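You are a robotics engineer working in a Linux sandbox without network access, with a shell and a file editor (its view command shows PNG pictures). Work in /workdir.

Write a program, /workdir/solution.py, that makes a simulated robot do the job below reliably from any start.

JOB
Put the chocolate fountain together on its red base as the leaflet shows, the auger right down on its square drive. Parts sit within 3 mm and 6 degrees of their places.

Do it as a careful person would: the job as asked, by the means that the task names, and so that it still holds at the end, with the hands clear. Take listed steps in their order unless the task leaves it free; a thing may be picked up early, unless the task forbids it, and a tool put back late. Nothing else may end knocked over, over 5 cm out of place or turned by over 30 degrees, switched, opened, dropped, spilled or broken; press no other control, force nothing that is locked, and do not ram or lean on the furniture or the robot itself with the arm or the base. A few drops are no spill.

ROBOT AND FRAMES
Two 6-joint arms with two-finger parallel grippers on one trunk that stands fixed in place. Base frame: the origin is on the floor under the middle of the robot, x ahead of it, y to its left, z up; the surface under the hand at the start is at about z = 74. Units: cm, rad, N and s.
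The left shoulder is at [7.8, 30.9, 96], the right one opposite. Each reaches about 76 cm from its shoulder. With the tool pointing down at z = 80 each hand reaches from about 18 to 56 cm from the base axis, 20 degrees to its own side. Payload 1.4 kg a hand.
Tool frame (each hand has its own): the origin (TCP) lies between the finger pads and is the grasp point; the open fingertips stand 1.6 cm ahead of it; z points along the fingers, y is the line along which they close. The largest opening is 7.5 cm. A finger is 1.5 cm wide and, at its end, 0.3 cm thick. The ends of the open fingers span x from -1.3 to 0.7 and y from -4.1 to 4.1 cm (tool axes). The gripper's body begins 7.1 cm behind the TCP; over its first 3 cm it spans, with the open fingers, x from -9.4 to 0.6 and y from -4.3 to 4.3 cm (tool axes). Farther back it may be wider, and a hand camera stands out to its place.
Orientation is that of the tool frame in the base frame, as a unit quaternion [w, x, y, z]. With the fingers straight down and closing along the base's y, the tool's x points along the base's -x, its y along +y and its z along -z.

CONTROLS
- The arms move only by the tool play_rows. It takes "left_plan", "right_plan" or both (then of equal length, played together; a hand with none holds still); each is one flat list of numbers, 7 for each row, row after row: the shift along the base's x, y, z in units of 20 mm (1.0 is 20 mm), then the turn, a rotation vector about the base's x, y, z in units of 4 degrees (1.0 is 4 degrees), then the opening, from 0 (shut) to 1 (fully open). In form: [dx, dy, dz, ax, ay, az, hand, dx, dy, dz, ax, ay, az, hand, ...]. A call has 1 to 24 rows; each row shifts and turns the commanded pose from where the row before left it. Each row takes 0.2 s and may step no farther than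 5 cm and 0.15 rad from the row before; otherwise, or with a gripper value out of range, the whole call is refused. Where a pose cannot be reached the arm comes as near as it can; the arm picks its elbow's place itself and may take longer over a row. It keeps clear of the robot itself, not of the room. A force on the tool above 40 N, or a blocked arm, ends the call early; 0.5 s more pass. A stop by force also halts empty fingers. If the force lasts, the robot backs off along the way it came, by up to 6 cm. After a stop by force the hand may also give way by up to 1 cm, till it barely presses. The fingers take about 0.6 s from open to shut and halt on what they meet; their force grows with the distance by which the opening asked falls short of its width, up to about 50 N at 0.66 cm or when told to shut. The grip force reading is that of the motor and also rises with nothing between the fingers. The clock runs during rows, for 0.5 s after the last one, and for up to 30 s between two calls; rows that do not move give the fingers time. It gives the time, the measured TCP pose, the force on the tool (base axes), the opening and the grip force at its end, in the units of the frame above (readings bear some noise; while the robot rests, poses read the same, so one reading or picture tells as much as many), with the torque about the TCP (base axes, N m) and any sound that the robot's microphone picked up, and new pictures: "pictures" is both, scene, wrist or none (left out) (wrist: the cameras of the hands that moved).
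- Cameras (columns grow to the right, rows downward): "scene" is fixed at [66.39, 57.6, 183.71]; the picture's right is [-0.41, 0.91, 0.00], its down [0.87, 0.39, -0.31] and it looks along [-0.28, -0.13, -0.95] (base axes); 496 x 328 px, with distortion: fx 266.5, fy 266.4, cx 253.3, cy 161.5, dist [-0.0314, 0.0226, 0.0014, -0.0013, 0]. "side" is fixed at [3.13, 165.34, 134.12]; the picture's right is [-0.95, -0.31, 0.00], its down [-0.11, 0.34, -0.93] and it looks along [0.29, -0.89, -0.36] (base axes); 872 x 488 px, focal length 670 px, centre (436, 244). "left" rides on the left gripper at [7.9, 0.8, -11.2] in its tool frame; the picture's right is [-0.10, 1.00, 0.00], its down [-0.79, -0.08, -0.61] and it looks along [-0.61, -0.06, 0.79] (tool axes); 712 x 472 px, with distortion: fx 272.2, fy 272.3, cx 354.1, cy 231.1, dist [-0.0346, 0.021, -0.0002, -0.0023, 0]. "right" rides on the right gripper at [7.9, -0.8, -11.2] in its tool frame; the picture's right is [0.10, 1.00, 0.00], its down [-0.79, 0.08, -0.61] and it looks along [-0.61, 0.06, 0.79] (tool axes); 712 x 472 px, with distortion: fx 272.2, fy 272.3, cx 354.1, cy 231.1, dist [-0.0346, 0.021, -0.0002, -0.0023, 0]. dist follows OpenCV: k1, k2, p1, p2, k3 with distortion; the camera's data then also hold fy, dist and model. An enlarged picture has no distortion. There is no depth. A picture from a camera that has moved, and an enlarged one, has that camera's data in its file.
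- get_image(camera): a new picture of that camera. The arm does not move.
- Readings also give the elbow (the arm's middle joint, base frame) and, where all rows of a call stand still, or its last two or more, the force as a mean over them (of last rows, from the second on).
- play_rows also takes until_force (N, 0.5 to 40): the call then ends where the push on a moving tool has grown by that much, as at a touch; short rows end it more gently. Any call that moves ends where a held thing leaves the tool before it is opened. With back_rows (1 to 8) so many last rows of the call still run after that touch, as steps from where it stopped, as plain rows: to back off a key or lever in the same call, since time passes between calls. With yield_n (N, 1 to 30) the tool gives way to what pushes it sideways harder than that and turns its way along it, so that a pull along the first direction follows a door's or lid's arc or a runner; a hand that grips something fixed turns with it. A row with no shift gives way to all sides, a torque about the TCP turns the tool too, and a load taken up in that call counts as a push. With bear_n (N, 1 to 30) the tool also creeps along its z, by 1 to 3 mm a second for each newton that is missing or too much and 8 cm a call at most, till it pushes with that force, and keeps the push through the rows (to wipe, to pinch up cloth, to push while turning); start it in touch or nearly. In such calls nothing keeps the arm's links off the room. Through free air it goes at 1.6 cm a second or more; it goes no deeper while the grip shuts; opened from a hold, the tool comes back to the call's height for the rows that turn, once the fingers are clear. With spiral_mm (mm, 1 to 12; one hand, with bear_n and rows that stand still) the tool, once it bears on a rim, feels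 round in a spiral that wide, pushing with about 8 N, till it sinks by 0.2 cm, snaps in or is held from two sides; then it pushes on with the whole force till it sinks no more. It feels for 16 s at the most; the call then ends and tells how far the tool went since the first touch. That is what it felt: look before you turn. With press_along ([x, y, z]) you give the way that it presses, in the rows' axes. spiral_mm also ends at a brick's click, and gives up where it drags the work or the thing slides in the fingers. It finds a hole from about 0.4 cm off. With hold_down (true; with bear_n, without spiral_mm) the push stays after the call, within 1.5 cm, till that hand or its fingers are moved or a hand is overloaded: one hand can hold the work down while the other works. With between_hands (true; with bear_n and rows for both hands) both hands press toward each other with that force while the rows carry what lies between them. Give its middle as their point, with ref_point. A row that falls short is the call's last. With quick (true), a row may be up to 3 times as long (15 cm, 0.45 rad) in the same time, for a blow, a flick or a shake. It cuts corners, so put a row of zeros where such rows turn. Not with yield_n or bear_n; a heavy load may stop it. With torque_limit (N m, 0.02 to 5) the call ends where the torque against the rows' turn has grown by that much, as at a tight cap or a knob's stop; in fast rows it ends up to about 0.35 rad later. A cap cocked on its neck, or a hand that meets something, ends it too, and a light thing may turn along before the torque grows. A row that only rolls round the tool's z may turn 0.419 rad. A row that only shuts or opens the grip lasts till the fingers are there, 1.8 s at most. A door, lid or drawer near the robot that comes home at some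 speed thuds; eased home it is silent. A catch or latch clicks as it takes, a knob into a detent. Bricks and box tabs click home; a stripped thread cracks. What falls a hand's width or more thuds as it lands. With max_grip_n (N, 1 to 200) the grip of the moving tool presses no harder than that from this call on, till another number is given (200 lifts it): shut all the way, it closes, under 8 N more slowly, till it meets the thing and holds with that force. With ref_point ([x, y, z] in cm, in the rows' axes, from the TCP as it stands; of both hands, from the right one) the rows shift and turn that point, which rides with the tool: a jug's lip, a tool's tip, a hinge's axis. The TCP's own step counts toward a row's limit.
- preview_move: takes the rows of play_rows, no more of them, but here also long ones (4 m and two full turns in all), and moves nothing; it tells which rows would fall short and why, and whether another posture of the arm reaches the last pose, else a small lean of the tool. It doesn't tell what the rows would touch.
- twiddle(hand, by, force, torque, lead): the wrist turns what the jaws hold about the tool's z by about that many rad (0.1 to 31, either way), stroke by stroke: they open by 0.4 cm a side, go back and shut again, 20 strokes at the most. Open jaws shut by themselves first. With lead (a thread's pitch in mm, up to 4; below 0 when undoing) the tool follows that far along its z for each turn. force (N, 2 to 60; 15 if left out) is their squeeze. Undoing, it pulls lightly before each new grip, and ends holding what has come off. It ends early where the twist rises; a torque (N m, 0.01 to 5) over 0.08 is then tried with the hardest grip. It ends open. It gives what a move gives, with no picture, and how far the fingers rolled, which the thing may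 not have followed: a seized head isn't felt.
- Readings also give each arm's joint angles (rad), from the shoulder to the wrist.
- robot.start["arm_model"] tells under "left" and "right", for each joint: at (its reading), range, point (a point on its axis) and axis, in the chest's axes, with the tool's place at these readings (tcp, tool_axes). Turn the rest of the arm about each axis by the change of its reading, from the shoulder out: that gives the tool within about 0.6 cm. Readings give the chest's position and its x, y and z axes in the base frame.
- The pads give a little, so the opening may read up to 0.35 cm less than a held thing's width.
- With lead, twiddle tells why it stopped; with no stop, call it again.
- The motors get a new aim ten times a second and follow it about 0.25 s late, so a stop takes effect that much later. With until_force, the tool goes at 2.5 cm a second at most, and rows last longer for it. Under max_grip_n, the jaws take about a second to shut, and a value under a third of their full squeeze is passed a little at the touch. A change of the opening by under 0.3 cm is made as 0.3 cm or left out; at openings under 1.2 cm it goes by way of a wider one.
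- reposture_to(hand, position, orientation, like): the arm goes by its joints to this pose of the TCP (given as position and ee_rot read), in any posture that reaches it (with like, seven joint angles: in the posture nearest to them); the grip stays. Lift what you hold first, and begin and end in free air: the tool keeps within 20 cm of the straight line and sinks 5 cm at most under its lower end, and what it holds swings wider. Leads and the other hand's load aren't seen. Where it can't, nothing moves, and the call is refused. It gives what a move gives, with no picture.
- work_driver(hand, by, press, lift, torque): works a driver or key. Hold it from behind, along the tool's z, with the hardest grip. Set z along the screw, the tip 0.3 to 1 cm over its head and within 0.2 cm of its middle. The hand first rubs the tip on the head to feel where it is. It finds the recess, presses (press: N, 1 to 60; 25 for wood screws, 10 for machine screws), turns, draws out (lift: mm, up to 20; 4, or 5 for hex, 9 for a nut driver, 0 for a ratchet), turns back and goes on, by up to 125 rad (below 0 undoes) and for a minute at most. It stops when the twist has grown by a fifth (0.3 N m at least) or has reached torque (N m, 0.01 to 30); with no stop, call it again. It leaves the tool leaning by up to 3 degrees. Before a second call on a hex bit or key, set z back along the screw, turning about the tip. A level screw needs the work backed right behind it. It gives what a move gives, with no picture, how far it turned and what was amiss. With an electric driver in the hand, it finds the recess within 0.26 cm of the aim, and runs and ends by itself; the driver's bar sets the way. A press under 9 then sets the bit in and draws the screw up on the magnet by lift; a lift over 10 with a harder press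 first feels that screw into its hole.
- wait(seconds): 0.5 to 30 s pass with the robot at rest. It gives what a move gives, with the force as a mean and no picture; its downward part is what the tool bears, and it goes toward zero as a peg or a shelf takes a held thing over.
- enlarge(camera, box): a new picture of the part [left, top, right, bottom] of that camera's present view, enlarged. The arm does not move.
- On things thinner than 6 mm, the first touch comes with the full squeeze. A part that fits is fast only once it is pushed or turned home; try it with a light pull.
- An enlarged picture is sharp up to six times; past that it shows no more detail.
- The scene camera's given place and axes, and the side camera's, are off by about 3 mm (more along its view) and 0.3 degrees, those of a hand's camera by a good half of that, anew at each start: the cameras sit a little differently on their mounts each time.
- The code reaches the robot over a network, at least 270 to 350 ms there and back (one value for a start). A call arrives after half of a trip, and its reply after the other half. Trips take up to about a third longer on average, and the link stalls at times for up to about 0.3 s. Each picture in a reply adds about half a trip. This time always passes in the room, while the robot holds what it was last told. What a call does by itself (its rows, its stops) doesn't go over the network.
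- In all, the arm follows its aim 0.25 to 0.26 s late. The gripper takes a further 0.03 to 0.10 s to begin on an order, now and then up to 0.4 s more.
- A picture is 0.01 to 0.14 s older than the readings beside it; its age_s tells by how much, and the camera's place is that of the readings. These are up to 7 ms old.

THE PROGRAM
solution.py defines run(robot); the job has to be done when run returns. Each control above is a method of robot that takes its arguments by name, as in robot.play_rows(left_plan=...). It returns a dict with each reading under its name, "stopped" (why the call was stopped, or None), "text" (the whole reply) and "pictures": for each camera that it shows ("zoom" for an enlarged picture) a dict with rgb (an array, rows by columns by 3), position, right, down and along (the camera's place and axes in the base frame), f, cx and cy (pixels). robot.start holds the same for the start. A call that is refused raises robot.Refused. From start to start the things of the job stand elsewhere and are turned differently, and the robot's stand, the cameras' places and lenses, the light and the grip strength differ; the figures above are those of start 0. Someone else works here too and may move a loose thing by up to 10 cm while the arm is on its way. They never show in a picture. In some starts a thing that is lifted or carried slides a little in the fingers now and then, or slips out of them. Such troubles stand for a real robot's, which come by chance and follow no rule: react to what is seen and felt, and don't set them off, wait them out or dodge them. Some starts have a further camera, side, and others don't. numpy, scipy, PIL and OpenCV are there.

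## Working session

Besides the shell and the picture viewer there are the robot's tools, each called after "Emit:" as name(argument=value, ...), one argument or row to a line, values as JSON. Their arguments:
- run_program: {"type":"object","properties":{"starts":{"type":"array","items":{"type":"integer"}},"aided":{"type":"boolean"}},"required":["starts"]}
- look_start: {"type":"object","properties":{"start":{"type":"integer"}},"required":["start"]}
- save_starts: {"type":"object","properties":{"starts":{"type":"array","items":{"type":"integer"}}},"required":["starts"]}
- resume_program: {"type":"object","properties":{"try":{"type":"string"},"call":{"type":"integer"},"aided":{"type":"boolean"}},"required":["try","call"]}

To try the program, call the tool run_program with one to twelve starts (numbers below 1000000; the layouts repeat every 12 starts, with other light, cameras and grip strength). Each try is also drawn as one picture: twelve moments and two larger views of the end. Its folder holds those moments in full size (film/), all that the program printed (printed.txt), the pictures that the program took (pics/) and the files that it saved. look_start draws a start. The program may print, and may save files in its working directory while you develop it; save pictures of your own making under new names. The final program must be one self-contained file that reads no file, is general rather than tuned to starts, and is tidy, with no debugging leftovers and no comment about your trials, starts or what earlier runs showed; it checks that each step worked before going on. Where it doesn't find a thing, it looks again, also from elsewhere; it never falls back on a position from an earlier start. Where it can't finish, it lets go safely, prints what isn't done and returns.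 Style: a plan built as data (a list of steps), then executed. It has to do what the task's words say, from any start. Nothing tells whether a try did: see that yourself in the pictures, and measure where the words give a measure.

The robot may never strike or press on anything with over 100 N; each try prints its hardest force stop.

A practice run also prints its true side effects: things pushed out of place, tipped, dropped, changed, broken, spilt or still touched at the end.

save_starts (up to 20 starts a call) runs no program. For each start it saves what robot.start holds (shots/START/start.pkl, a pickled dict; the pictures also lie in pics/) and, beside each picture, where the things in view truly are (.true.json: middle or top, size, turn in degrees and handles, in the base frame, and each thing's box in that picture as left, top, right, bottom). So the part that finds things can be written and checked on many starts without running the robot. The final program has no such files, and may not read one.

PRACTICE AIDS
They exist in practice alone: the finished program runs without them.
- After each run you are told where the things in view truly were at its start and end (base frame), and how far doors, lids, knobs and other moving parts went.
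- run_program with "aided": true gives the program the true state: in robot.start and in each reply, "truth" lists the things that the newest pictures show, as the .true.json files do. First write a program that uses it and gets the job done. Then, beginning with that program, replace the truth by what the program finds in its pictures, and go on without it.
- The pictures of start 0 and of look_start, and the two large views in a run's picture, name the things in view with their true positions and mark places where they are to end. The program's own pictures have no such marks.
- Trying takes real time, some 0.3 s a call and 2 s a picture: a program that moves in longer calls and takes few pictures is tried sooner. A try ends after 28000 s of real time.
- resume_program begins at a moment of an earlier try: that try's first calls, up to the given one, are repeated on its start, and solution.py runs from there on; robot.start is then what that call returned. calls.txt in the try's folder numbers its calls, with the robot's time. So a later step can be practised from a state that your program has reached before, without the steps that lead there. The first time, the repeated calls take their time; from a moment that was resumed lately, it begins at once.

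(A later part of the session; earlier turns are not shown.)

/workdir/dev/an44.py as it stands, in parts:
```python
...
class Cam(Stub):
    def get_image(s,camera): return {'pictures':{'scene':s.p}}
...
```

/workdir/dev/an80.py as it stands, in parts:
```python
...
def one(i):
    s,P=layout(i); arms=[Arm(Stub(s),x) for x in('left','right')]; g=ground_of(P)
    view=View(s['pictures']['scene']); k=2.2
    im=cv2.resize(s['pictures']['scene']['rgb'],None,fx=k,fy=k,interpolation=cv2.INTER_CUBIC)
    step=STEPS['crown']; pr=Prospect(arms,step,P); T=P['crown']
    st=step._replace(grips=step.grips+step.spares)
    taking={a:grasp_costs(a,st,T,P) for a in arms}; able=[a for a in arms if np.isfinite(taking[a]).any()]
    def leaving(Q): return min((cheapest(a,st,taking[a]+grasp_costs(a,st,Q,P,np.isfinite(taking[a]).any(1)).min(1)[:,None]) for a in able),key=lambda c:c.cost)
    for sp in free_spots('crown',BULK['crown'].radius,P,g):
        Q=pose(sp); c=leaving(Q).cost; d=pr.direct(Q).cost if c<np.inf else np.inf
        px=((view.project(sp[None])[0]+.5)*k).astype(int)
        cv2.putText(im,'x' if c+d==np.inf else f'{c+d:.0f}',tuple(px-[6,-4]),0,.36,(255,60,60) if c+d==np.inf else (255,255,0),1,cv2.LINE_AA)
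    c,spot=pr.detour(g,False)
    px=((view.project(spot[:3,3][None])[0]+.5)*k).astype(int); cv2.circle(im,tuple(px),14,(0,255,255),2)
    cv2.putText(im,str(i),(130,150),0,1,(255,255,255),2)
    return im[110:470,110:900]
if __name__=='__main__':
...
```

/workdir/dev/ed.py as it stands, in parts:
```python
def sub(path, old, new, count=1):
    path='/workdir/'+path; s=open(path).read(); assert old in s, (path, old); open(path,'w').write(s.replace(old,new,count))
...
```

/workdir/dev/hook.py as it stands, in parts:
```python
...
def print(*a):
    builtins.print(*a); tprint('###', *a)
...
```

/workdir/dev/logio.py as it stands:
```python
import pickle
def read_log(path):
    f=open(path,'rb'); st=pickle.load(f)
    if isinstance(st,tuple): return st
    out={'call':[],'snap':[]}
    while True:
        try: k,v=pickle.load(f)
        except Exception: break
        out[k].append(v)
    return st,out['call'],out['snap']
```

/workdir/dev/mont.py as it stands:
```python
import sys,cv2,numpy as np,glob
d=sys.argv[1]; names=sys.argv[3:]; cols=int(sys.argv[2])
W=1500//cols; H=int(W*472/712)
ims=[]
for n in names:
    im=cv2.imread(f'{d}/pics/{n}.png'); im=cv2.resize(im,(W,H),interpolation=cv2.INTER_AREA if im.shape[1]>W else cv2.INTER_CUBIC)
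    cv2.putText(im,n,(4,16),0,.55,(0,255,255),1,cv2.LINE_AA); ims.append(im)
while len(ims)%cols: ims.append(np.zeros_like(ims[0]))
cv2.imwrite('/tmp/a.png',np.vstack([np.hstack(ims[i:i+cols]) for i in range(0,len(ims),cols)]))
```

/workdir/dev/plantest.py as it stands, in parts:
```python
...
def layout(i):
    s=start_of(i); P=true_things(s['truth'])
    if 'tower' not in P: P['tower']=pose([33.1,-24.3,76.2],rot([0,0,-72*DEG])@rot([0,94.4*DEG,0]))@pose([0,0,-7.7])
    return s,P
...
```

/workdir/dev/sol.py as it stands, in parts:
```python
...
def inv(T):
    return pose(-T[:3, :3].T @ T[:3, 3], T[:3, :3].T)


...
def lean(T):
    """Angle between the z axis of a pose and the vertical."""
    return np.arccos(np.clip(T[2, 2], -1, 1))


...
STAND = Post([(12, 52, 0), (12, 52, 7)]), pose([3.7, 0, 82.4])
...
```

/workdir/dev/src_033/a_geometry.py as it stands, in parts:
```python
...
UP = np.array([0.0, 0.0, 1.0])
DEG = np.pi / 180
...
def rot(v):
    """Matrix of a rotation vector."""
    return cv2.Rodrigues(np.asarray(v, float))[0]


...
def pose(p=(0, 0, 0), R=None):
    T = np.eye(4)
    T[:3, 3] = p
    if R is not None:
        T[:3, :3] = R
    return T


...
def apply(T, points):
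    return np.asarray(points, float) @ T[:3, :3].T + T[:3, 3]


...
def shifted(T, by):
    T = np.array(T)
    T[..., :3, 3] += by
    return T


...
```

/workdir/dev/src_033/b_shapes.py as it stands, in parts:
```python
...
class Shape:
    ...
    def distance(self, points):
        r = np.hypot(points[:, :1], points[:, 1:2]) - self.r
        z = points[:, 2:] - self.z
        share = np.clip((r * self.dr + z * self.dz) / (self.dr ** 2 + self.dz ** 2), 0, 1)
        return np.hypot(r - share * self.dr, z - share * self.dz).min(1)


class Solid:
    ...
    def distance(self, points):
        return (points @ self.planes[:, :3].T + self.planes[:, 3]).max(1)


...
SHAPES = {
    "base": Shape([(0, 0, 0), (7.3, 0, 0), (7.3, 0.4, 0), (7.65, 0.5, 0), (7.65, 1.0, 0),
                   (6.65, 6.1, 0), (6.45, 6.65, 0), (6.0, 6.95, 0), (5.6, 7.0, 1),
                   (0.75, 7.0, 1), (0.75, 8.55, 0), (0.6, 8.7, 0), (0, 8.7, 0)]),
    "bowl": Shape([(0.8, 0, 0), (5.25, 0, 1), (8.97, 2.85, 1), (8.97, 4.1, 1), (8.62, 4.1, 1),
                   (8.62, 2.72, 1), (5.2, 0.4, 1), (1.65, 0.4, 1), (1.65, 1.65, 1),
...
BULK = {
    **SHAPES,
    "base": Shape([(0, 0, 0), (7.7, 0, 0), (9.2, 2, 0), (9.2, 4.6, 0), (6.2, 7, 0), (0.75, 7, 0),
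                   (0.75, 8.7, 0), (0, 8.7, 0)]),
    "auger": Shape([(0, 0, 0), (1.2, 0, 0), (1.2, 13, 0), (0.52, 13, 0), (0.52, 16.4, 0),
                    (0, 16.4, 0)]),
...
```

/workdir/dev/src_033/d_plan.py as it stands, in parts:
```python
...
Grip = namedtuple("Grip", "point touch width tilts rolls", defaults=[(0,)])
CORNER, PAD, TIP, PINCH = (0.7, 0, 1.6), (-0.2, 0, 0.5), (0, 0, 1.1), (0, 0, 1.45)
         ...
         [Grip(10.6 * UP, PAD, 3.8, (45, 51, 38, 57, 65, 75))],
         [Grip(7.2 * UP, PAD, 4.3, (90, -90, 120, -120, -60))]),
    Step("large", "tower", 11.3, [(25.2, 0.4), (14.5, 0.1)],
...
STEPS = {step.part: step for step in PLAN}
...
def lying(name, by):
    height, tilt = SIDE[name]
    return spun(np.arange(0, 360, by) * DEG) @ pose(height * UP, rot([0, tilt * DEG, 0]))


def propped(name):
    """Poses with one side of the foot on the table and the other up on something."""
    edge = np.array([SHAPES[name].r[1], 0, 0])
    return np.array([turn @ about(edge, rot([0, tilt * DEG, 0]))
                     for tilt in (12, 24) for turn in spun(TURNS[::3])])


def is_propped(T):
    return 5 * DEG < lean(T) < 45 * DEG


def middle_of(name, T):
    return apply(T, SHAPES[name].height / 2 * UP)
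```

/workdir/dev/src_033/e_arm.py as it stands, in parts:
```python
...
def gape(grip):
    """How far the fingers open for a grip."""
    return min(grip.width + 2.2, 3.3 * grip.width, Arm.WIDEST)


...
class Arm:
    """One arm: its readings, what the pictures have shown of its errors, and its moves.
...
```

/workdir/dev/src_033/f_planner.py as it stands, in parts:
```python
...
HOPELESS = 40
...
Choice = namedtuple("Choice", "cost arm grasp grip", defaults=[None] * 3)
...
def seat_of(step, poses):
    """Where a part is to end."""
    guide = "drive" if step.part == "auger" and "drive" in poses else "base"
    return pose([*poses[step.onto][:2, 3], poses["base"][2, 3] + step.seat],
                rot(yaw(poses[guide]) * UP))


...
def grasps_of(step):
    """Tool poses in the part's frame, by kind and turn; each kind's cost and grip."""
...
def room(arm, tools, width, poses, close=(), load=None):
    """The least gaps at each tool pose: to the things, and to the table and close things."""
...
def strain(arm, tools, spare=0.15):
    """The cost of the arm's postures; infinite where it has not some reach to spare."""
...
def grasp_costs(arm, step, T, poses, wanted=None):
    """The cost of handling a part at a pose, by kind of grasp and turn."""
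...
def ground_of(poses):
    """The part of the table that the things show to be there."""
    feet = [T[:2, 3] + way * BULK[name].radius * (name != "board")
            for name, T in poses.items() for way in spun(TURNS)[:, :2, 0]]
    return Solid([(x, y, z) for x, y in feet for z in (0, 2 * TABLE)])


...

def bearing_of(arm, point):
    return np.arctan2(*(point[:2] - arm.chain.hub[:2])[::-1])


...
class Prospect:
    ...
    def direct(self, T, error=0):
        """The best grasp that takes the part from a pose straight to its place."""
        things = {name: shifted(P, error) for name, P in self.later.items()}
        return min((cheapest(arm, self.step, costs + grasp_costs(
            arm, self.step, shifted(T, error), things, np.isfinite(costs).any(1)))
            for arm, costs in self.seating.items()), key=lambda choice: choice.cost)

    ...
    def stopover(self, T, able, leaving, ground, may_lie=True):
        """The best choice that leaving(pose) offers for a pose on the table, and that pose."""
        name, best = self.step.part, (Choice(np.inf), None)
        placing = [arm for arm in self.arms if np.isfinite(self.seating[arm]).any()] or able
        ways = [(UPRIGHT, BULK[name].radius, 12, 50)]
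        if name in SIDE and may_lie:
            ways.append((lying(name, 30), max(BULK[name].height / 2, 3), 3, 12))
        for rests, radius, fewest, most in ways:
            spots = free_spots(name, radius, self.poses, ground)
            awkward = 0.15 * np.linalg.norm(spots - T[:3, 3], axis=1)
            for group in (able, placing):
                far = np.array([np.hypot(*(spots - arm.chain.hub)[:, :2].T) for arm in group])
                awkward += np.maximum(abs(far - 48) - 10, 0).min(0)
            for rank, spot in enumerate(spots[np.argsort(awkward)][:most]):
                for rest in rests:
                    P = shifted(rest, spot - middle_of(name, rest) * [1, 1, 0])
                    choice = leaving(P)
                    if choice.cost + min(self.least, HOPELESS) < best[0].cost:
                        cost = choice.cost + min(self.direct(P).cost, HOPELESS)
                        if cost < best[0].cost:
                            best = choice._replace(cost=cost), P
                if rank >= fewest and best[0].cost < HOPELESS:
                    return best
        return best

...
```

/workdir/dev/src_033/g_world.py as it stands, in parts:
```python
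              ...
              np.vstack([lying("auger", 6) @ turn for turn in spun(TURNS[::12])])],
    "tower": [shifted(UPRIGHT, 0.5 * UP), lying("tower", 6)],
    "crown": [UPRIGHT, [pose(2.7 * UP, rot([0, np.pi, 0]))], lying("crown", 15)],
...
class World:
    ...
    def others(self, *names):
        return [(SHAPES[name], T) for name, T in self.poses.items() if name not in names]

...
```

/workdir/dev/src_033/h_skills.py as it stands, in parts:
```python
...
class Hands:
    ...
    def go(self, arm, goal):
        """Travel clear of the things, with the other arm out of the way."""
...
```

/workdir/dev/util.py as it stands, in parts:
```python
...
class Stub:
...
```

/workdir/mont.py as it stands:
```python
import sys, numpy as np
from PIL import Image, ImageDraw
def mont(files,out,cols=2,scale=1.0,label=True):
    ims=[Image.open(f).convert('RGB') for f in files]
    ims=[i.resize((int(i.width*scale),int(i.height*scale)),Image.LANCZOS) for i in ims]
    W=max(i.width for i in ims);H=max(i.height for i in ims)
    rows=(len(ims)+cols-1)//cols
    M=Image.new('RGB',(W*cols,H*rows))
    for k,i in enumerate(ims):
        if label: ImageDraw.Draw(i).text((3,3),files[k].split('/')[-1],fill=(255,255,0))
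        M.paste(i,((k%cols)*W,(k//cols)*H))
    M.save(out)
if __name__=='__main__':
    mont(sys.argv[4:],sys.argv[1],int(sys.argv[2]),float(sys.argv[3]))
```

View /tmp/a.png

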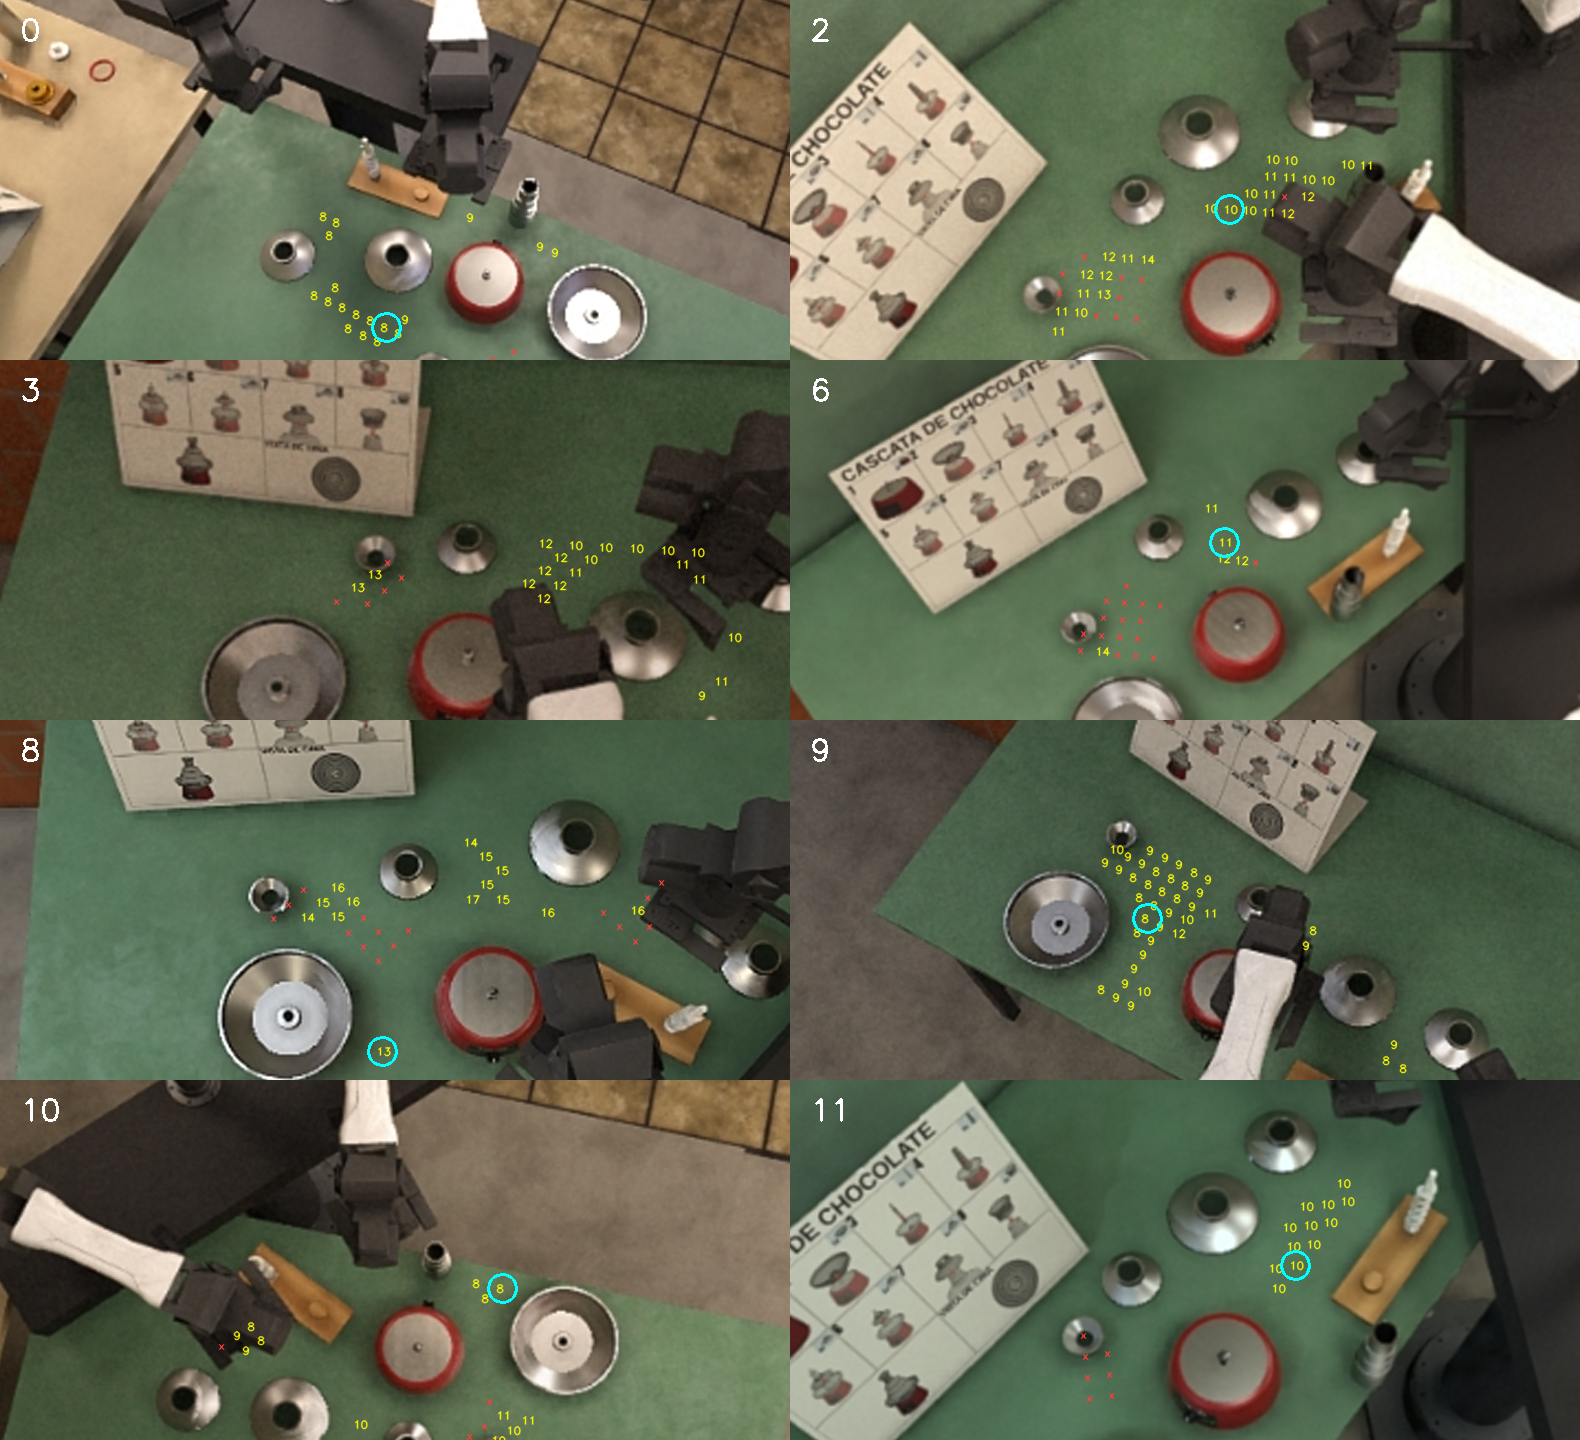

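```bash
cd /workdir && PYTHONPATH=dev:$PYTHONPATH python3 - <<'E'
from ed import sub
sub('src/f_planner.py','''def bearing_of(arm, point):''','''def exposure(spots, name, poses, ground):
    """The cost of leaving a part near the edge, or by the way that the bowl has yet to go."""
    ends = [poses[each][:2, 3] for each in ("bowl", "base") if each in poses and each != name]
    gaps = np.linalg.norm(spots[:, None, :2] - np.linspace(ends[0], ends[-1], 8), axis=2).min(1)
    return 0.2 * np.maximum(ground.distance(spots) + 7, 0) + 0.45 * np.maximum(18 - gaps, 0)


def bearing_of(arm, point):''',1)
sub('src/f_planner.py','''        name, best = self.step.part, (Choice(np.inf), None)
''','''        name, best, lowest = self.step.part, (Choice(np.inf), None), np.inf
''',1)
sub('src/f_planner.py','''            awkward = 0.15 * np.linalg.norm(spots - T[:3, 3], axis=1)
''','''            exposed = exposure(spots, name, self.poses, ground)
            awkward = exposed + 0.15 * np.linalg.norm(spots - T[:3, 3], axis=1)
''',1)
sub('src/f_planner.py','''            for rank, spot in enumerate(spots[np.argsort(awkward)][:most]):
                for rest in rests:
                    P = shifted(rest, spot - middle_of(name, rest) * [1, 1, 0])
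                    choice = leaving(P)
                    if choice.cost + min(self.least, HOPELESS) < best[0].cost:
                        cost = choice.cost + min(self.direct(P).cost, HOPELESS)
                        if cost < best[0].cost:
                            best = choice._replace(cost=cost), P
''','''            for rank, k in enumerate(np.argsort(awkward)[:most]):
                for rest in rests:
                    P = shifted(rest, spots[k] - middle_of(name, rest) * [1, 1, 0])
                    choice = leaving(P)
                    if choice.cost + min(self.least, HOPELESS) + exposed[k] < lowest:
                        cost = choice.cost + min(self.direct(P).cost, HOPELESS)
                        if cost + exposed[k] < lowest:
                            best, lowest = (choice._replace(cost=cost), P), cost + exposed[k]
''',1)
E
python3 build.py && cd dev && sed -i 's/return im\[110:470,110:900\]/return cv2.resize(im[60:680,60:1030],None,fx=.52,fy=.52,interpolation=cv2.INTER_AREA)/; s/,.\/tmp\/a.png.)/,"\/tmp\/a.png",3)/' an80.py && python3 an80.py 0 2 3 6 8 9 10 11 303 && python3 plantest.py 0 2 3 6 7 8 9 10 11 300 303 308 310 | cut -c1-130; grep -n '"large"\|"middle"\|"small"' ../src/*.py
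```

```text
0 3s [stage crown l t38 w0.65 h-101 c7.9 -> [53. 39.] lean 0] | bowl: l t38 w3.3 h-2 c1.5 | auger: l t32 w1.04 h21 c0.5 | tower: l
2 4s [stage crown l t44 w0.65 h-102 c10.0 -> [47. -9.] lean 0] | bowl: l t38 w3.3 h2 c1.6 | auger: l t32 w1.04 h0 c0.5 | tower: l 
3 4s [stage crown l t44 w0.65 h88 c10.3 -> [ 53. -18.] lean 0] | bowl: l t38 w3.3 h1 c1.6 | auger: l t32 w1.04 h3 c0.9 | tower: l 
6 4s [stage crown l t50 w0.65 h-90 c11.4 -> [56. -6.] lean 0] | bowl: l t38 w3.3 h3 c1.7 | auger: l t32 w1.04 h2 c0.6 | tower: l t
7 4s bowl: l t38 w3.3 h-0 c1.6 | [stage crown l t50 w0.65 h-96 c10.1 -> [65. 30.] lean 0] | auger: l t32 w1.04 h-1 c0.7 | tower: l
8 3s [stage crown l t55 w0.65 h-80 c15.0 -> [59. -3.] lean 0] | bowl: l t38 w3.3 h5 c1.6 | auger: l t32 w1.04 h-4 c0.5 | tower: r 
9 3s [stage crown l t38 w0.65 h-106 c8.1 -> [59. 39.] lean 0] | bowl: l t38 w3.3 h-3 c1.6 | auger: l t32 w1.04 h-5 c0.4 | tower: l
10 4s [stage crown l t38 w0.65 h105 c8.2 -> [ 35. -15.] lean 0] | bowl: l t38 w3.3 h-2 c1.6 | auger: l t32 w1.04 h1 c0.8 | tower: 
11 4s [stage crown r t44 w0.65 h-111 c9.8 -> [41. -6.] lean 0] | bowl: l t44 w3.3 h-1 c1.9 | auger: l t40 w1.04 h1 c1.0 | tower: l
300 3s [stage crown l t38 w0.65 h-101 c7.8 -> [53. 39.] lean 0] | bowl: l t38 w3.3 h-1 c1.5 | auger: l t32 w1.04 h21 c0.5 | tower:
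303 4s [stage crown l t44 w0.65 h88 c10.3 -> [ 53. -18.] lean 0] | bowl: l t38 w3.3 h1 c1.6 | auger: l t32 w1.04 h3 c0.9 | tower: 
308 4s [stage crown l t55 w0.65 h-80 c15.2 -> [59. -3.] lean 0] | bowl: l t38 w3.3 h5 c1.6 | auger: l t32 w1.04 h-4 c0.5 | tower: 
310 4s [stage crown l t38 w0.65 h105 c8.2 -> [ 35. -15.] lean 0] | bowl: l t38 w3.3 h-2 c1.6 | auger: l t32 w1.04 h1 c0.8 | tower:
../src/b_shapes.py:173:    "large": tier(6.7, 2.55, 1.6),
../src/b_shapes.py:174:    "middle": tier(5.5, 2.3, 1.37),
../src/b_shapes.py:175:    "small": tier(4.3, 2.05, 1.2),
../src/d_plan.py:28:    Step("large", "tower", 11.3, [(25.2, 0.4), (14.5, 0.1)],
../src/d_plan.py:30:    Step("middle", "tower", 14.45, [(25.2, 0.4), (17.55, 0.1)],
../src/d_plan.py:32:    Step("small", "tower", 17.5, [(25.2, 0.4), (21.1, 0.1)],
../src/g_world.py:9:    **{name: [UPRIGHT, propped(name)] for name in ("bowl", "large", "middle", "small")},
```

View /tmp/a.png

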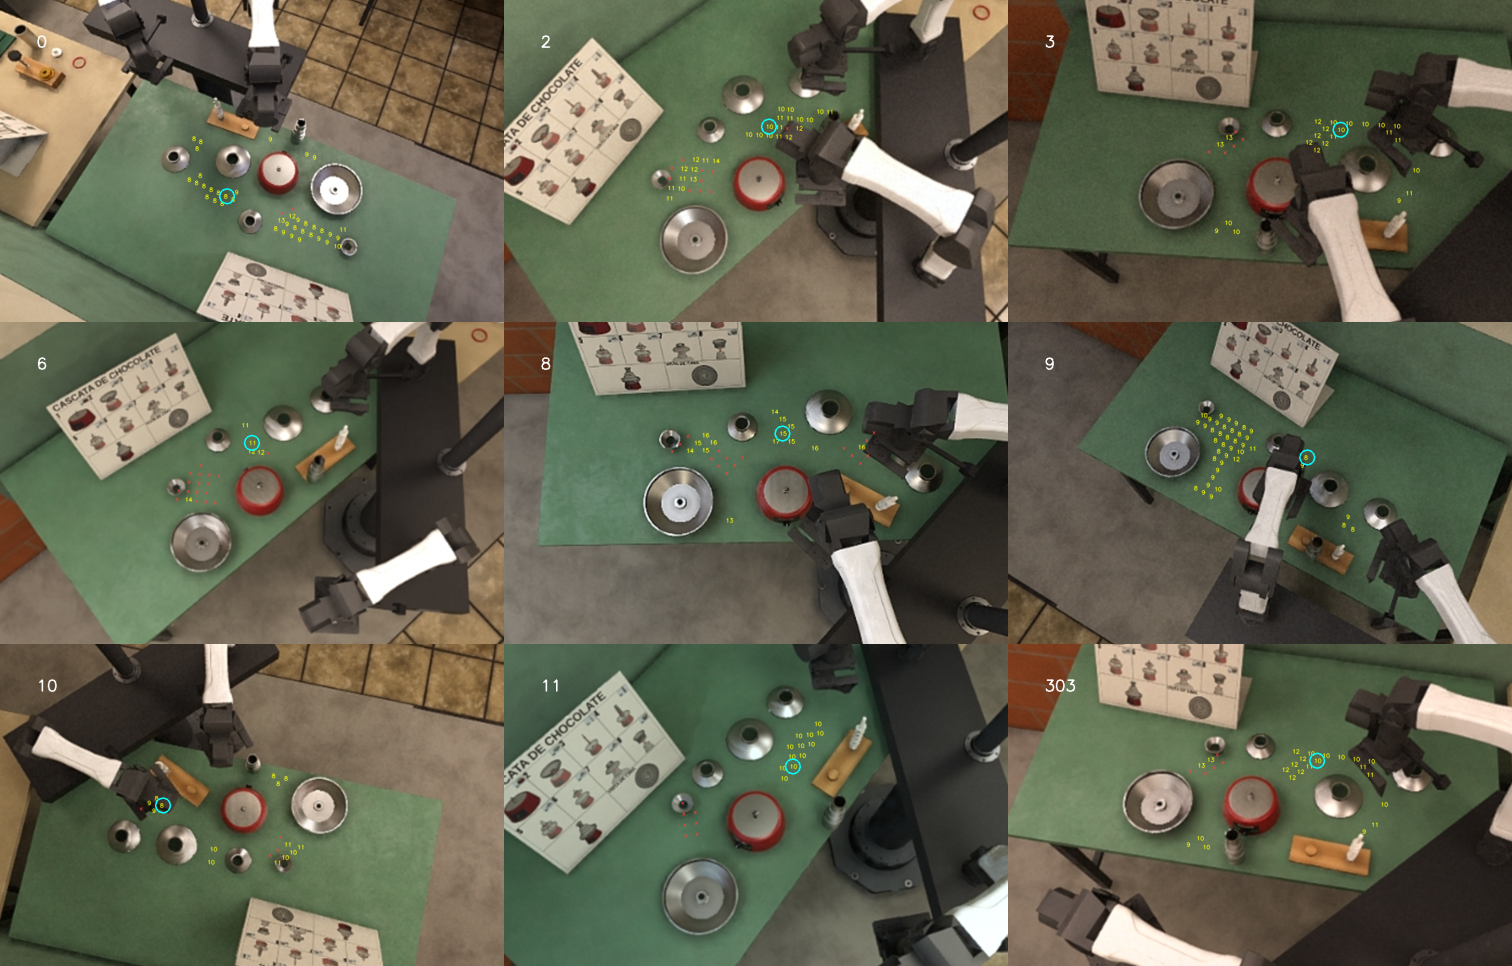

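```bash
cd /workdir/dev && cat > an81.py <<'E'
from util import *
from plantest import layout,desc
s,P=layout(301); arms=[Arm(Stub(s),x) for x in('left','right')]; g=ground_of(P)
print(exposure(np.zeros((0,3)),'bowl',P,g), SHAPES['tower'].r[:4],SHAPES['tower'].height)
for n in('bowl','auger'): P[n]=seat_of(STEPS[n],P)
for tilt in (35,40,44):
  R=rot([0,-tilt*DEG,0]); T=pose([21.1,43.7,81.5],R)@pose([0,0,-7.7]); P['tower']=T
  print(tilt,T[:3,3],apply(T,15.4*UP))
  for z,w in((10.6,3.8),(7.2,4.3),(4.5,4.8)):
    for t in (-30,-45,-60,-75,-90,45,90):
      st=STEPS['tower']._replace(grips=[Grip(z*UP,PAD,w,(t,))],spares=[])
      c=grasp_costs(arms[0],st,T,P)
      tools=(T@grasps_of(st)[0]).reshape(-1,4,4); sn=strain(arms[0],tools)
      if np.isfinite(sn).any(): 
        k=sn.argmin(); print('  ',z,t,'cost',c.min().round(1),'strain',sn.min().round(1),room(arms[0],tools[k][None],gape(st.grips[0]),P,['tower'])[:,0])
E
python3 an81.py; cd ..; python3 dev/mont.py runs/033_start301 3 500_left 557_left 615_left 689_left 734_left 983_left
```

```text
[] [1.85 2.4  2.4  2.15] 15.4
35 [25.52 43.7  75.19] [16.68 43.7  87.81]
   10.6 -30 cost 0.3 strain 0.3 [0.88 0.93]
   10.6 -45 cost 0.3 strain 0.3 [2.73 0.95]
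   10.6 -60 cost 1.6 strain 0.3 [-1.24  0.98]
   10.6 -75 cost inf strain 0.4 [-2.39  1.  ]
   10.6 -90 cost inf strain 0.6 [-3.63  1.01]
   10.6 45 cost inf strain 1.4 [-3.03  0.93]
   7.2 -30 cost 0.4 strain 0.3 [1.84 0.93]
   7.2 -45 cost 1.7 strain 0.2 [0.83 0.95]
   7.2 -60 cost inf strain 0.3 [-3.18  0.97]
   7.2 -75 cost 3.6 strain 0.4 [-2.52  1.  ]
   7.2 -90 cost inf strain 0.6 [-4.14  1.01]
   7.2 45 cost inf strain 1.6 [-3.18  0.82]
   7.2 90 cost inf strain 3.9 [-3.87 -3.2 ]
   4.5 -30 cost inf strain 0.2 [-0.43  0.93]
   4.5 -45 cost inf strain 0.2 [-1.24  0.95]
   4.5 -60 cost 3.5 strain 0.3 [-4.17  0.97]
   4.5 -75 cost inf strain 0.4 [-2.22  0.99]
   4.5 -90 cost inf strain 0.6 [-3.7  -0.68]
   4.5 45 cost inf strain 1.6 [-3.29 -1.03]
40 [26.05 43.7  75.6 ] [16.15 43.7  87.4 ]
   10.6 -30 cost 0.7 strain 0.3 [-0.57  0.93]
   10.6 -45 cost 0.3 strain 0.2 [2.18 0.95]
   10.6 -60 cost 0.8 strain 0.3 [0.18 0.98]
   10.6 -75 cost inf strain 0.4 [-2.06  1.  ]
   10.6 -90 cost inf strain 0.5 [-1.79  1.01]
   10.6 45 cost inf strain 1.3 [-3.06  0.93]
   7.2 -30 cost 1.4 strain 0.3 [0.9  0.93]
   7.2 -45 cost 0.7 strain 0.2 [1.78 0.95]
   7.2 -60 cost 3.6 strain 0.3 [-2.11  0.97]
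   7.2 -75 cost 3.8 strain 0.3 [-2.75  1.  ]
   7.2 -90 cost inf strain 0.5 [-3.17  1.01]
   7.2 45 cost inf strain 1.7 [-3.66  0.82]
   4.5 -30 cost inf strain 0.3 [-1.16  0.93]
   4.5 -45 cost inf strain 0.2 [-0.64  0.95]
   4.5 -60 cost 3.7 strain 0.2 [-3.75  0.97]
   4.5 -75 cost inf strain 0.3 [-4.05  0.99]
   4.5 -90 cost inf strain 0.5 [-3.64  0.97]
   4.5 45 cost inf strain 2.3 [-3.4  -1.03]
44 [26.45 43.7  75.96] [15.75 43.7  87.04]
   10.6 -30 cost 1.6 strain 0.3 [-0.4   0.93]
   10.6 -45 cost 0.3 strain 0.3 [2.04 0.95]
   10.6 -60 cost 0.6 strain 0.3 [1.53 0.98]
   10.6 -75 cost inf strain 0.3 [-2.1  1. ]
   10.6 -90 cost inf strain 0.5 [-2.41  1.01]
   10.6 45 cost inf strain 1.4 [-2.95  0.93]
   10.6 90 cost inf strain 2.6 [-5.97 -0.09]
   7.2 -30 cost inf strain 0.3 [0.14 0.93]
   7.2 -45 cost 0.3 strain 0.2 [2.46 0.95]
   7.2 -60 cost 3.3 strain 0.2 [-1.15  0.97]
   7.2 -75 cost 3.9 strain 0.3 [-4.27  1.  ]
   7.2 -90 cost inf strain 0.5 [-2.48  1.01]
   7.2 45 cost inf strain 1.8 [-4.3   0.82]
   4.5 -30 cost inf strain 0.3 [-1.8   0.93]
   4.5 -45 cost inf strain 0.2 [0.14 0.95]
   4.5 -60 cost inf strain 0.2 [-3.01  0.97]
   4.5 -75 cost inf strain 0.3 [-4.16  0.99]
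   4.5 -90 cost inf strain 0.5 [-2.16  1.01]
   4.5 45 cost inf strain 2.3 [-3.21 -1.03]
```

View /tmp/a.png

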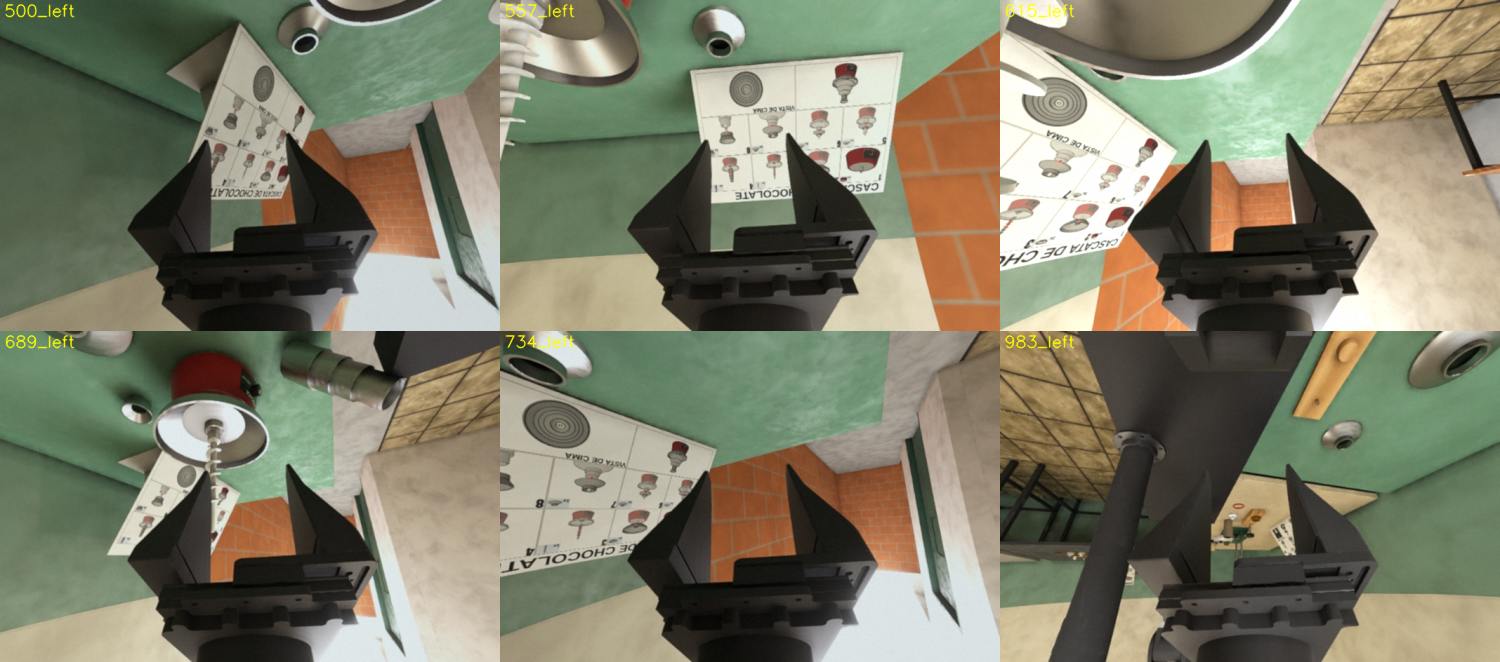

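```bash
cd /workdir && grep -n "is_propped\|propped(" src/*.py && grep -n "^def scan" -A22 src/c_vision.py | head -40 && cat runs/033_start301/calls.txt | sed -n 60,70p && grep -n "robot.start\|start\[" src/*.py
```

```text
src/d_plan.py:54:def propped(name):
src/d_plan.py:61:def is_propped(T):
src/g_world.py:9:    **{name: [UPRIGHT, propped(name)] for name in ("bowl", "large", "middle", "small")},
src/g_world.py:34:            + twirl(name, T) + askew * spread(0.7, 6) + is_propped(T) * spread(0.3, 4))
src/g_world.py:224:        if is_propped(T):
280:def scan(view, maps, parts, spots):
281-    """Slide the middle of some parts over spots: (score, shift) of each cell's best place."""
282-    shape, T = parts[0]
283-    shifts = (spots - apply(T, shape.height / 2 * UP)) * [1, 1, 0]
284-    side = 0.12 * np.linalg.norm(view.eye - spots.mean(0))
285-    patches, cells = (np.floor(spots * count / side) @ [1000, 1, 0] for count in (1, 3))
286-    found = []
287-    for patch in np.unique(patches):
288-        near = shifts[patches == patch]
289-        shift = near.mean(0)
290-        points, tangents = outline(view, [(s, shifted(T, shift)) for s, T in parts], most=70)
291-        if len(points) >= Fit.FEWEST:
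292-            bins = view.bins(in_picture(view, points, tangents)[1])
293-            at = view.pixel(points + (near - shift)[:, None])
294-            scores = maps[(bins, *at)].sum(1) / (len(points) + 5)
295-            order = np.argsort(-scores)
296-            best = order[np.unique(cells[patches == patch][order], return_index=True)[1]]
297-            found += zip(scores[best], near[best])
298-    return found
299-
300-
301:def scan_for_board(view, spots):
302-    """(score, pose) of the places where a board's worth of wood has green on both sides."""
303-    spots = spots[view.tints(spots + circle(2.5, 4)[:, None] + UP)[1].any(0)][:, None]
304-    inside = [(x, y, 1) for x in np.linspace(-9, 9, 7) for y in (-2.6, 2.6)]
305-    side = [(x, 4.7, 0) for x in np.linspace(-9, 9, 6)] + [(-11.4, 2, 0), (11.4, 2, 0)]
306-    found = []
307-    for turn in spun(np.arange(0, 180, 4) * DEG) if len(spots) else ():
308-        left, right = (view.tints(spots + way * apply(turn, side))[0].mean(1) for way in (-1, 1))
309-        scores = view.tints(spots + apply(turn, inside))[1].mean(1) * np.sqrt(left * right)
310-        if scores.max() > 0.3:
311-            found.append((scores.max(), shifted(turn, spots[scores.argmax(), 0])))
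312-    return found
60 100.8 s play_rows
61 102.2 s wait
62 102.5 s get_image
63 109.4 s play_rows
64 109.7 s get_image
65 110.4 s enlarge
66 110.9 s enlarge
67 111.4 s enlarge
68 112.0 s enlarge
69 112.5 s enlarge
70 114.1 s enlarge
src/c_vision.py:177:        self.pivot = self.start[0][1][:3, 3]
src/c_vision.py:193:        return self.motion @ self.start[0][1]
src/d_chain.py:19:        model = start["arm_model"][side]
src/d_chain.py:22:        link = pose(start["chest position"], np.array(start["chest axes"]).T)
src/e_arm.py:65:        self.robot, self.side, self.chain = robot, side, Chain(robot.start, side)
src/e_arm.py:70:        self.q, self.width = self.reading(robot.start)
src/e_arm.py:72:        self.mount = inv(self.chain.forward(self.q)) @ camera_pose(robot.start["pictures"][side])
src/h_skills.py:59:            high = perch(arm, bearing_of(arm, start[:3, 3]))
src/h_skills.py:235:            self.sink(arm, lambda height: shifted(start, (TABLE + height - start[2, 3]) * UP), 0)
```

```bash
cd /workdir && PYTHONPATH=dev:$PYTHONPATH python3 - <<'E'
from ed import sub
sub('src/d_plan.py','''def propped(name):
    """Poses with one side of the foot on the table and the other up on something."""''','''def propped(name, tilts=(12, 24)):
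    """Poses with one side of the foot on the table and the part leaning on something."""''',1)
sub('src/d_plan.py','for tilt in (12, 24) for turn','for tilt in tilts for turn',1)
sub('src/d_plan.py','lean(T) < 45 * DEG','lean(T) < 62 * DEG',1)
sub('src/d_plan.py','(90, -90, 120, -120, -60))','(90, -90, 120, -120, -60, -45, -32))',1)
sub('src/g_world.py','''lying("tower", 6)],''','''lying("tower", 6), propped("tower", (27, 40, 53))],''',1)
sub('src/g_world.py','''        if is_propped(T):
            return 0.4 < min(gaps.values(), default=1) < 1
''','''        if is_propped(T) and name != "tower":
            return 0.4 < min(gaps.values(), default=1) < 1
        if is_propped(T):
            axis = apply(T, np.linspace(0.4, 1, 8)[:, None] * SHAPES[name].height * UP)
            if all(shape.distance(apply(inv(P), axis)).min() > 4.5
                   for shape, P in [STAND, *self.others(name, *self.missing)]):
                return False
''',1)
E
cat > dev/resume.py <<'E'


_run2 = run
def run(robot):
    if 'left' not in (robot.start.get('pictures') or {}) or 'right' not in robot.start['pictures']:
        start = dict(robot.start); start.update(robot.wait(seconds=0.5))
        start['pictures'] = {c: robot.get_image(camera=c)['pictures'][c] for c in ('left', 'right')}
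        robot.start.update(start)
    _run2(robot)
E
python3 build.py dev/hook.py dev/resume.py && awk 'length>100' dev/sol.py | wc -l
```

```text
0
```

Emit:
resume_program(
  try="033_start301",
  call=63,
  aided=true,
)

```text
start 301: the program ran to its end; ended at 144 s after 33 calls; force stops 0; side effects: fountain tower is still touched; picture: runs/035_start301/film.png
truly, at the start (base frame, cm): fountain base middle [39.4, 45.4, 79.1], turned -92.0 degrees; fountain bowl middle [30.4, 72.4, 76.1], turned -60.0 degrees; fountain auger middle [29.4, 15.2, 83.2], turned -85.0 degrees; fountain tower middle [26.4, 44.2, 81.7], turned -3.0 degrees; large fountain tier middle [47.8, 27.0, 75.6], turned -76.0 degrees; middle fountain tier middle [43.0, 4.1, 75.6], turned 27.0 degrees; small fountain tier middle [52.1, 60.4, 75.6], turned -82.0 degrees; fountain crown middle [54.1, 41.2, 75.3], turned 168.0 degrees; peg board middle [28.9, 20.1, 75.1], turned -85.0 degrees
truly, at the end (base frame, cm): fountain base middle [39.4, 45.4, 79.1], turned -92.0 degrees; fountain bowl middle [28.5, 33.8, 76.1], turned -125.0 degrees; fountain auger middle [28.9, 12.1, 83.2], turned -82.0 degrees; fountain tower middle [21.0, 43.6, 81.6], turned -5.0 degrees; large fountain tier middle [47.8, 27.0, 75.6], turned -76.0 degrees; middle fountain tier middle [43.0, 4.1, 75.6], turned 27.0 degrees; small fountain tier middle [52.1, 60.4, 75.6], turned -82.0 degrees; fountain crown middle [54.1, 41.2, 75.3], turned 168.0 degrees; press barrel middle [28.5, -71.0, 79.0], turned -90.0 degrees; barrel seal middle [28.5, -49.0, 74.2], turned -90.0 degrees
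Traceback (most recent call last):
  File "solution.py", line 2261, in run
    try: _run(tap)
         ~~~~^^^^^
  File "solution.py", line 2147, in run
    carry_out(job, steps)
    ~~~~~~~~~^^^^^^^^^^^^
  File "solution.py", line 2123, in carry_out
    return attempt(job, steps)
  File "solution.py", line 2102, in attempt
    job.find()
    ~~~~~~~~^^
  File "solution.py", line 1805, in find
    self.seek(swivels)
    ~~~~~~~~~^^^^^^^^^
  File "solution.py", line 1788, in seek
    world.survey("scene", world.scene_view(), askew=bearing != swivels[0])
    ~~~~~~~~~~~~^^^^^^^^^^^^^^^^^^^^^^^^^^^^^^^^^^^^^^^^^^^^^^^^^^^^^^^^^^
  File "solution.py", line 1661, in survey
    fit = self.hunt(name, camera, view, *place, askew)
  File "solution.py", line 2222, in _hunt
    try: ok = _h(self, name, *a, **k)
              ~~^^^^^^^^^^^^^^^^^^^^^
  File "solution.py", line 1630, in hunt
    for leads in self.leads(name, view, centre, reach):
                 ~~~~~~~~~~^^^^^^^^^^^^^^^^^^^^^^^^^^^
  File "solution.py", line 1613, in leads
    for score, T in distinct(seeds, 80)]
                    ~~~~~~~~^^^^^^^^^^^
  File "solution.py", line 1601, in distinct
    if len(kept) < count and self.may_rest(name, T) and all(
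                             ~~~~~~~~~~~~~^^^^^^^^^
  File "solution.py", line 1545, in may_rest
    if all(shape.distance(apply(inv(P), axis)).min() > 4.5
       ~~~^^^^^^^^^^^^^^^^^^^^^^^^^^^^^^^^^^^^^^^^^^^^^^^^
  File "solution.py", line 1545, in <genexpr>
    if all(shape.distance(apply(inv(P), axis)).min() > 4.5
           ^^^^^^^^^^^^^^
AttributeError: 'Group' object has no attribute 'distance'

real 78s calls 30 cpu 21 {'play_rows': 3, 'get_image': 1, 'enlarge': 54}
```

```bash
cd /workdir && PYTHONPATH=dev:$PYTHONPATH python3 - <<'E'
from ed import sub
sub('src/g_world.py','''            if all(shape.distance(apply(inv(P), axis)).min() > 4.5
                   for shape, P in [STAND, *self.others(name, *self.missing)]):
                return False
''','''            props = [STAND, *((BULK[other], self.poses[other]) for other in gaps)]
            if all(shape.distance(apply(inv(P), axis)).min() > 4.5 for shape, P in props):
                return False
''',1)
E
grep -n "^BULK" -A8 src/b_shapes.py; python3 build.py dev/hook.py dev/resume.py && awk 'length>100' dev/sol.py | wc -l
```

```text
187:BULK = {
188-    **SHAPES,
189-    "base": Shape([(0, 0, 0), (7.7, 0, 0), (9.2, 2, 0), (9.2, 4.6, 0), (6.2, 7, 0), (0.75, 7, 0),
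190-                   (0.75, 8.7, 0), (0, 8.7, 0)]),
191-    "auger": Shape([(0, 0, 0), (1.2, 0, 0), (1.2, 13, 0), (0.52, 13, 0), (0.52, 16.4, 0),
192-                    (0, 16.4, 0)]),
193-    "board": Post([(10, 3.5, 0), (10, 3.5, 1.0), (7, 1.8, 2.6)]),
194-}
0
```

Emit:
resume_program(
  try="033_start301",
  call=63,
  aided=true,
)

```text
start 301: the program ran to its end; ended at 402 s after 192 calls; force stops 3, the hardest at 40 N; side effects: none; picture: runs/036_start301/film.png
truly, at the start (base frame, cm): fountain base middle [39.4, 45.4, 79.1], turned -92.0 degrees; fountain bowl middle [30.4, 72.4, 76.1], turned -60.0 degrees; fountain auger middle [29.4, 15.2, 83.2], turned -85.0 degrees; fountain tower middle [26.4, 44.2, 81.7], turned -3.0 degrees; large fountain tier middle [47.8, 27.0, 75.6], turned -76.0 degrees; middle fountain tier middle [43.0, 4.1, 75.6], turned 27.0 degrees; small fountain tier middle [52.1, 60.4, 75.6], turned -82.0 degrees; fountain crown middle [54.1, 41.2, 75.3], turned 168.0 degrees; peg board middle [28.9, 20.1, 75.1], turned -85.0 degrees
truly, at the end (base frame, cm): fountain base middle [39.4, 45.4, 79.1], turned -92.0 degrees; fountain bowl middle [30.5, 29.0, 76.1], turned -135.0 degrees; fountain auger middle [28.4, 7.4, 83.2], turned -87.0 degrees; fountain tower middle [55.6, 11.2, 76.2], turned 167.0 degrees; large fountain tier middle [43.1, 25.9, 75.6], turned -63.0 degrees; middle fountain tier middle [42.9, 4.1, 75.6], turned 27.0 degrees; small fountain tier middle [52.1, 60.4, 75.6], turned -82.0 degrees; fountain crown middle [54.1, 41.2, 75.3], turned 168.0 degrees; press barrel middle [28.5, -71.0, 79.0], turned -90.0 degrees; press piston middle [28.5, -60.0, 75.5], turned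 -90.0 degrees; barrel seal middle [28.5, -49.0, 74.2], turned -90.0 degrees
bowl: the bowl has been moved
   STOPPED 89 stopped in row 19 (left hand): the force on the tool passed its limit 
bowl: the left arm was stopped in row 19 (left hand): the force on the tool passed its limit at 40 N (the readings are from after the stop); the commanded pose is now the measured one
   STOPPED 91 stopped in row 13 (left hand): the arm was blocked; the commanded pose
bowl: the left arm was stopped in row 13 (left hand): the arm was blocked; the commanded pose is now the measured one
bowl: the tower is not where it was
   STOPPED 109 stopped in row 22 (left hand): the arm was blocked; the commanded pose
bowl: the left arm was stopped in row 22 (left hand): the arm was blocked; the commanded pose is now the measured one
   STOPPED 123 stopped in row 14 (left hand): the arm was blocked; the commanded pose
bowl: the left arm was stopped in row 14 (left hand): the arm was blocked; the commanded pose is now the measured one
   STOPPED 136 stopped in row 14 (left hand): the arm was blocked; the commanded pose
bowl: the left arm was stopped in row 14 (left hand): the arm was blocked; the commanded pose is now the measured one
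   STOPPED 142 stopped in row 12 (left hand): the arm was blocked (hand on something 
bowl: the left arm was stopped in row 12 (left hand): the arm was blocked (hand on something outside); the commanded pose is now the measured one
   STOPPED 168 stopped in row 2 (left hand): the force on the tool passed its limit a
bowl: the left arm was stopped in row 2 (left hand): the force on the tool passed its limit at 40 N (the readings are from after the stop); the commanded pose is now the measured one
bowl: the large has been moved
bowl: the auger has been moved
   STOPPED 185 stopped in row 3 (left hand): the force on the tool passed its limit a
bowl: the left arm was stopped in row 3 (left hand): the force on the tool passed its limit at 40 N (the readings are from after the stop); the commanded pose is now the measured one
Not fitted: bowl, auger, tower, large, middle, small, crown (too many setbacks)
real 527s calls 189 cpu 84 {'play_rows': 224, 'get_image': 38, 'enlarge': 157, 'wait': 25}
```

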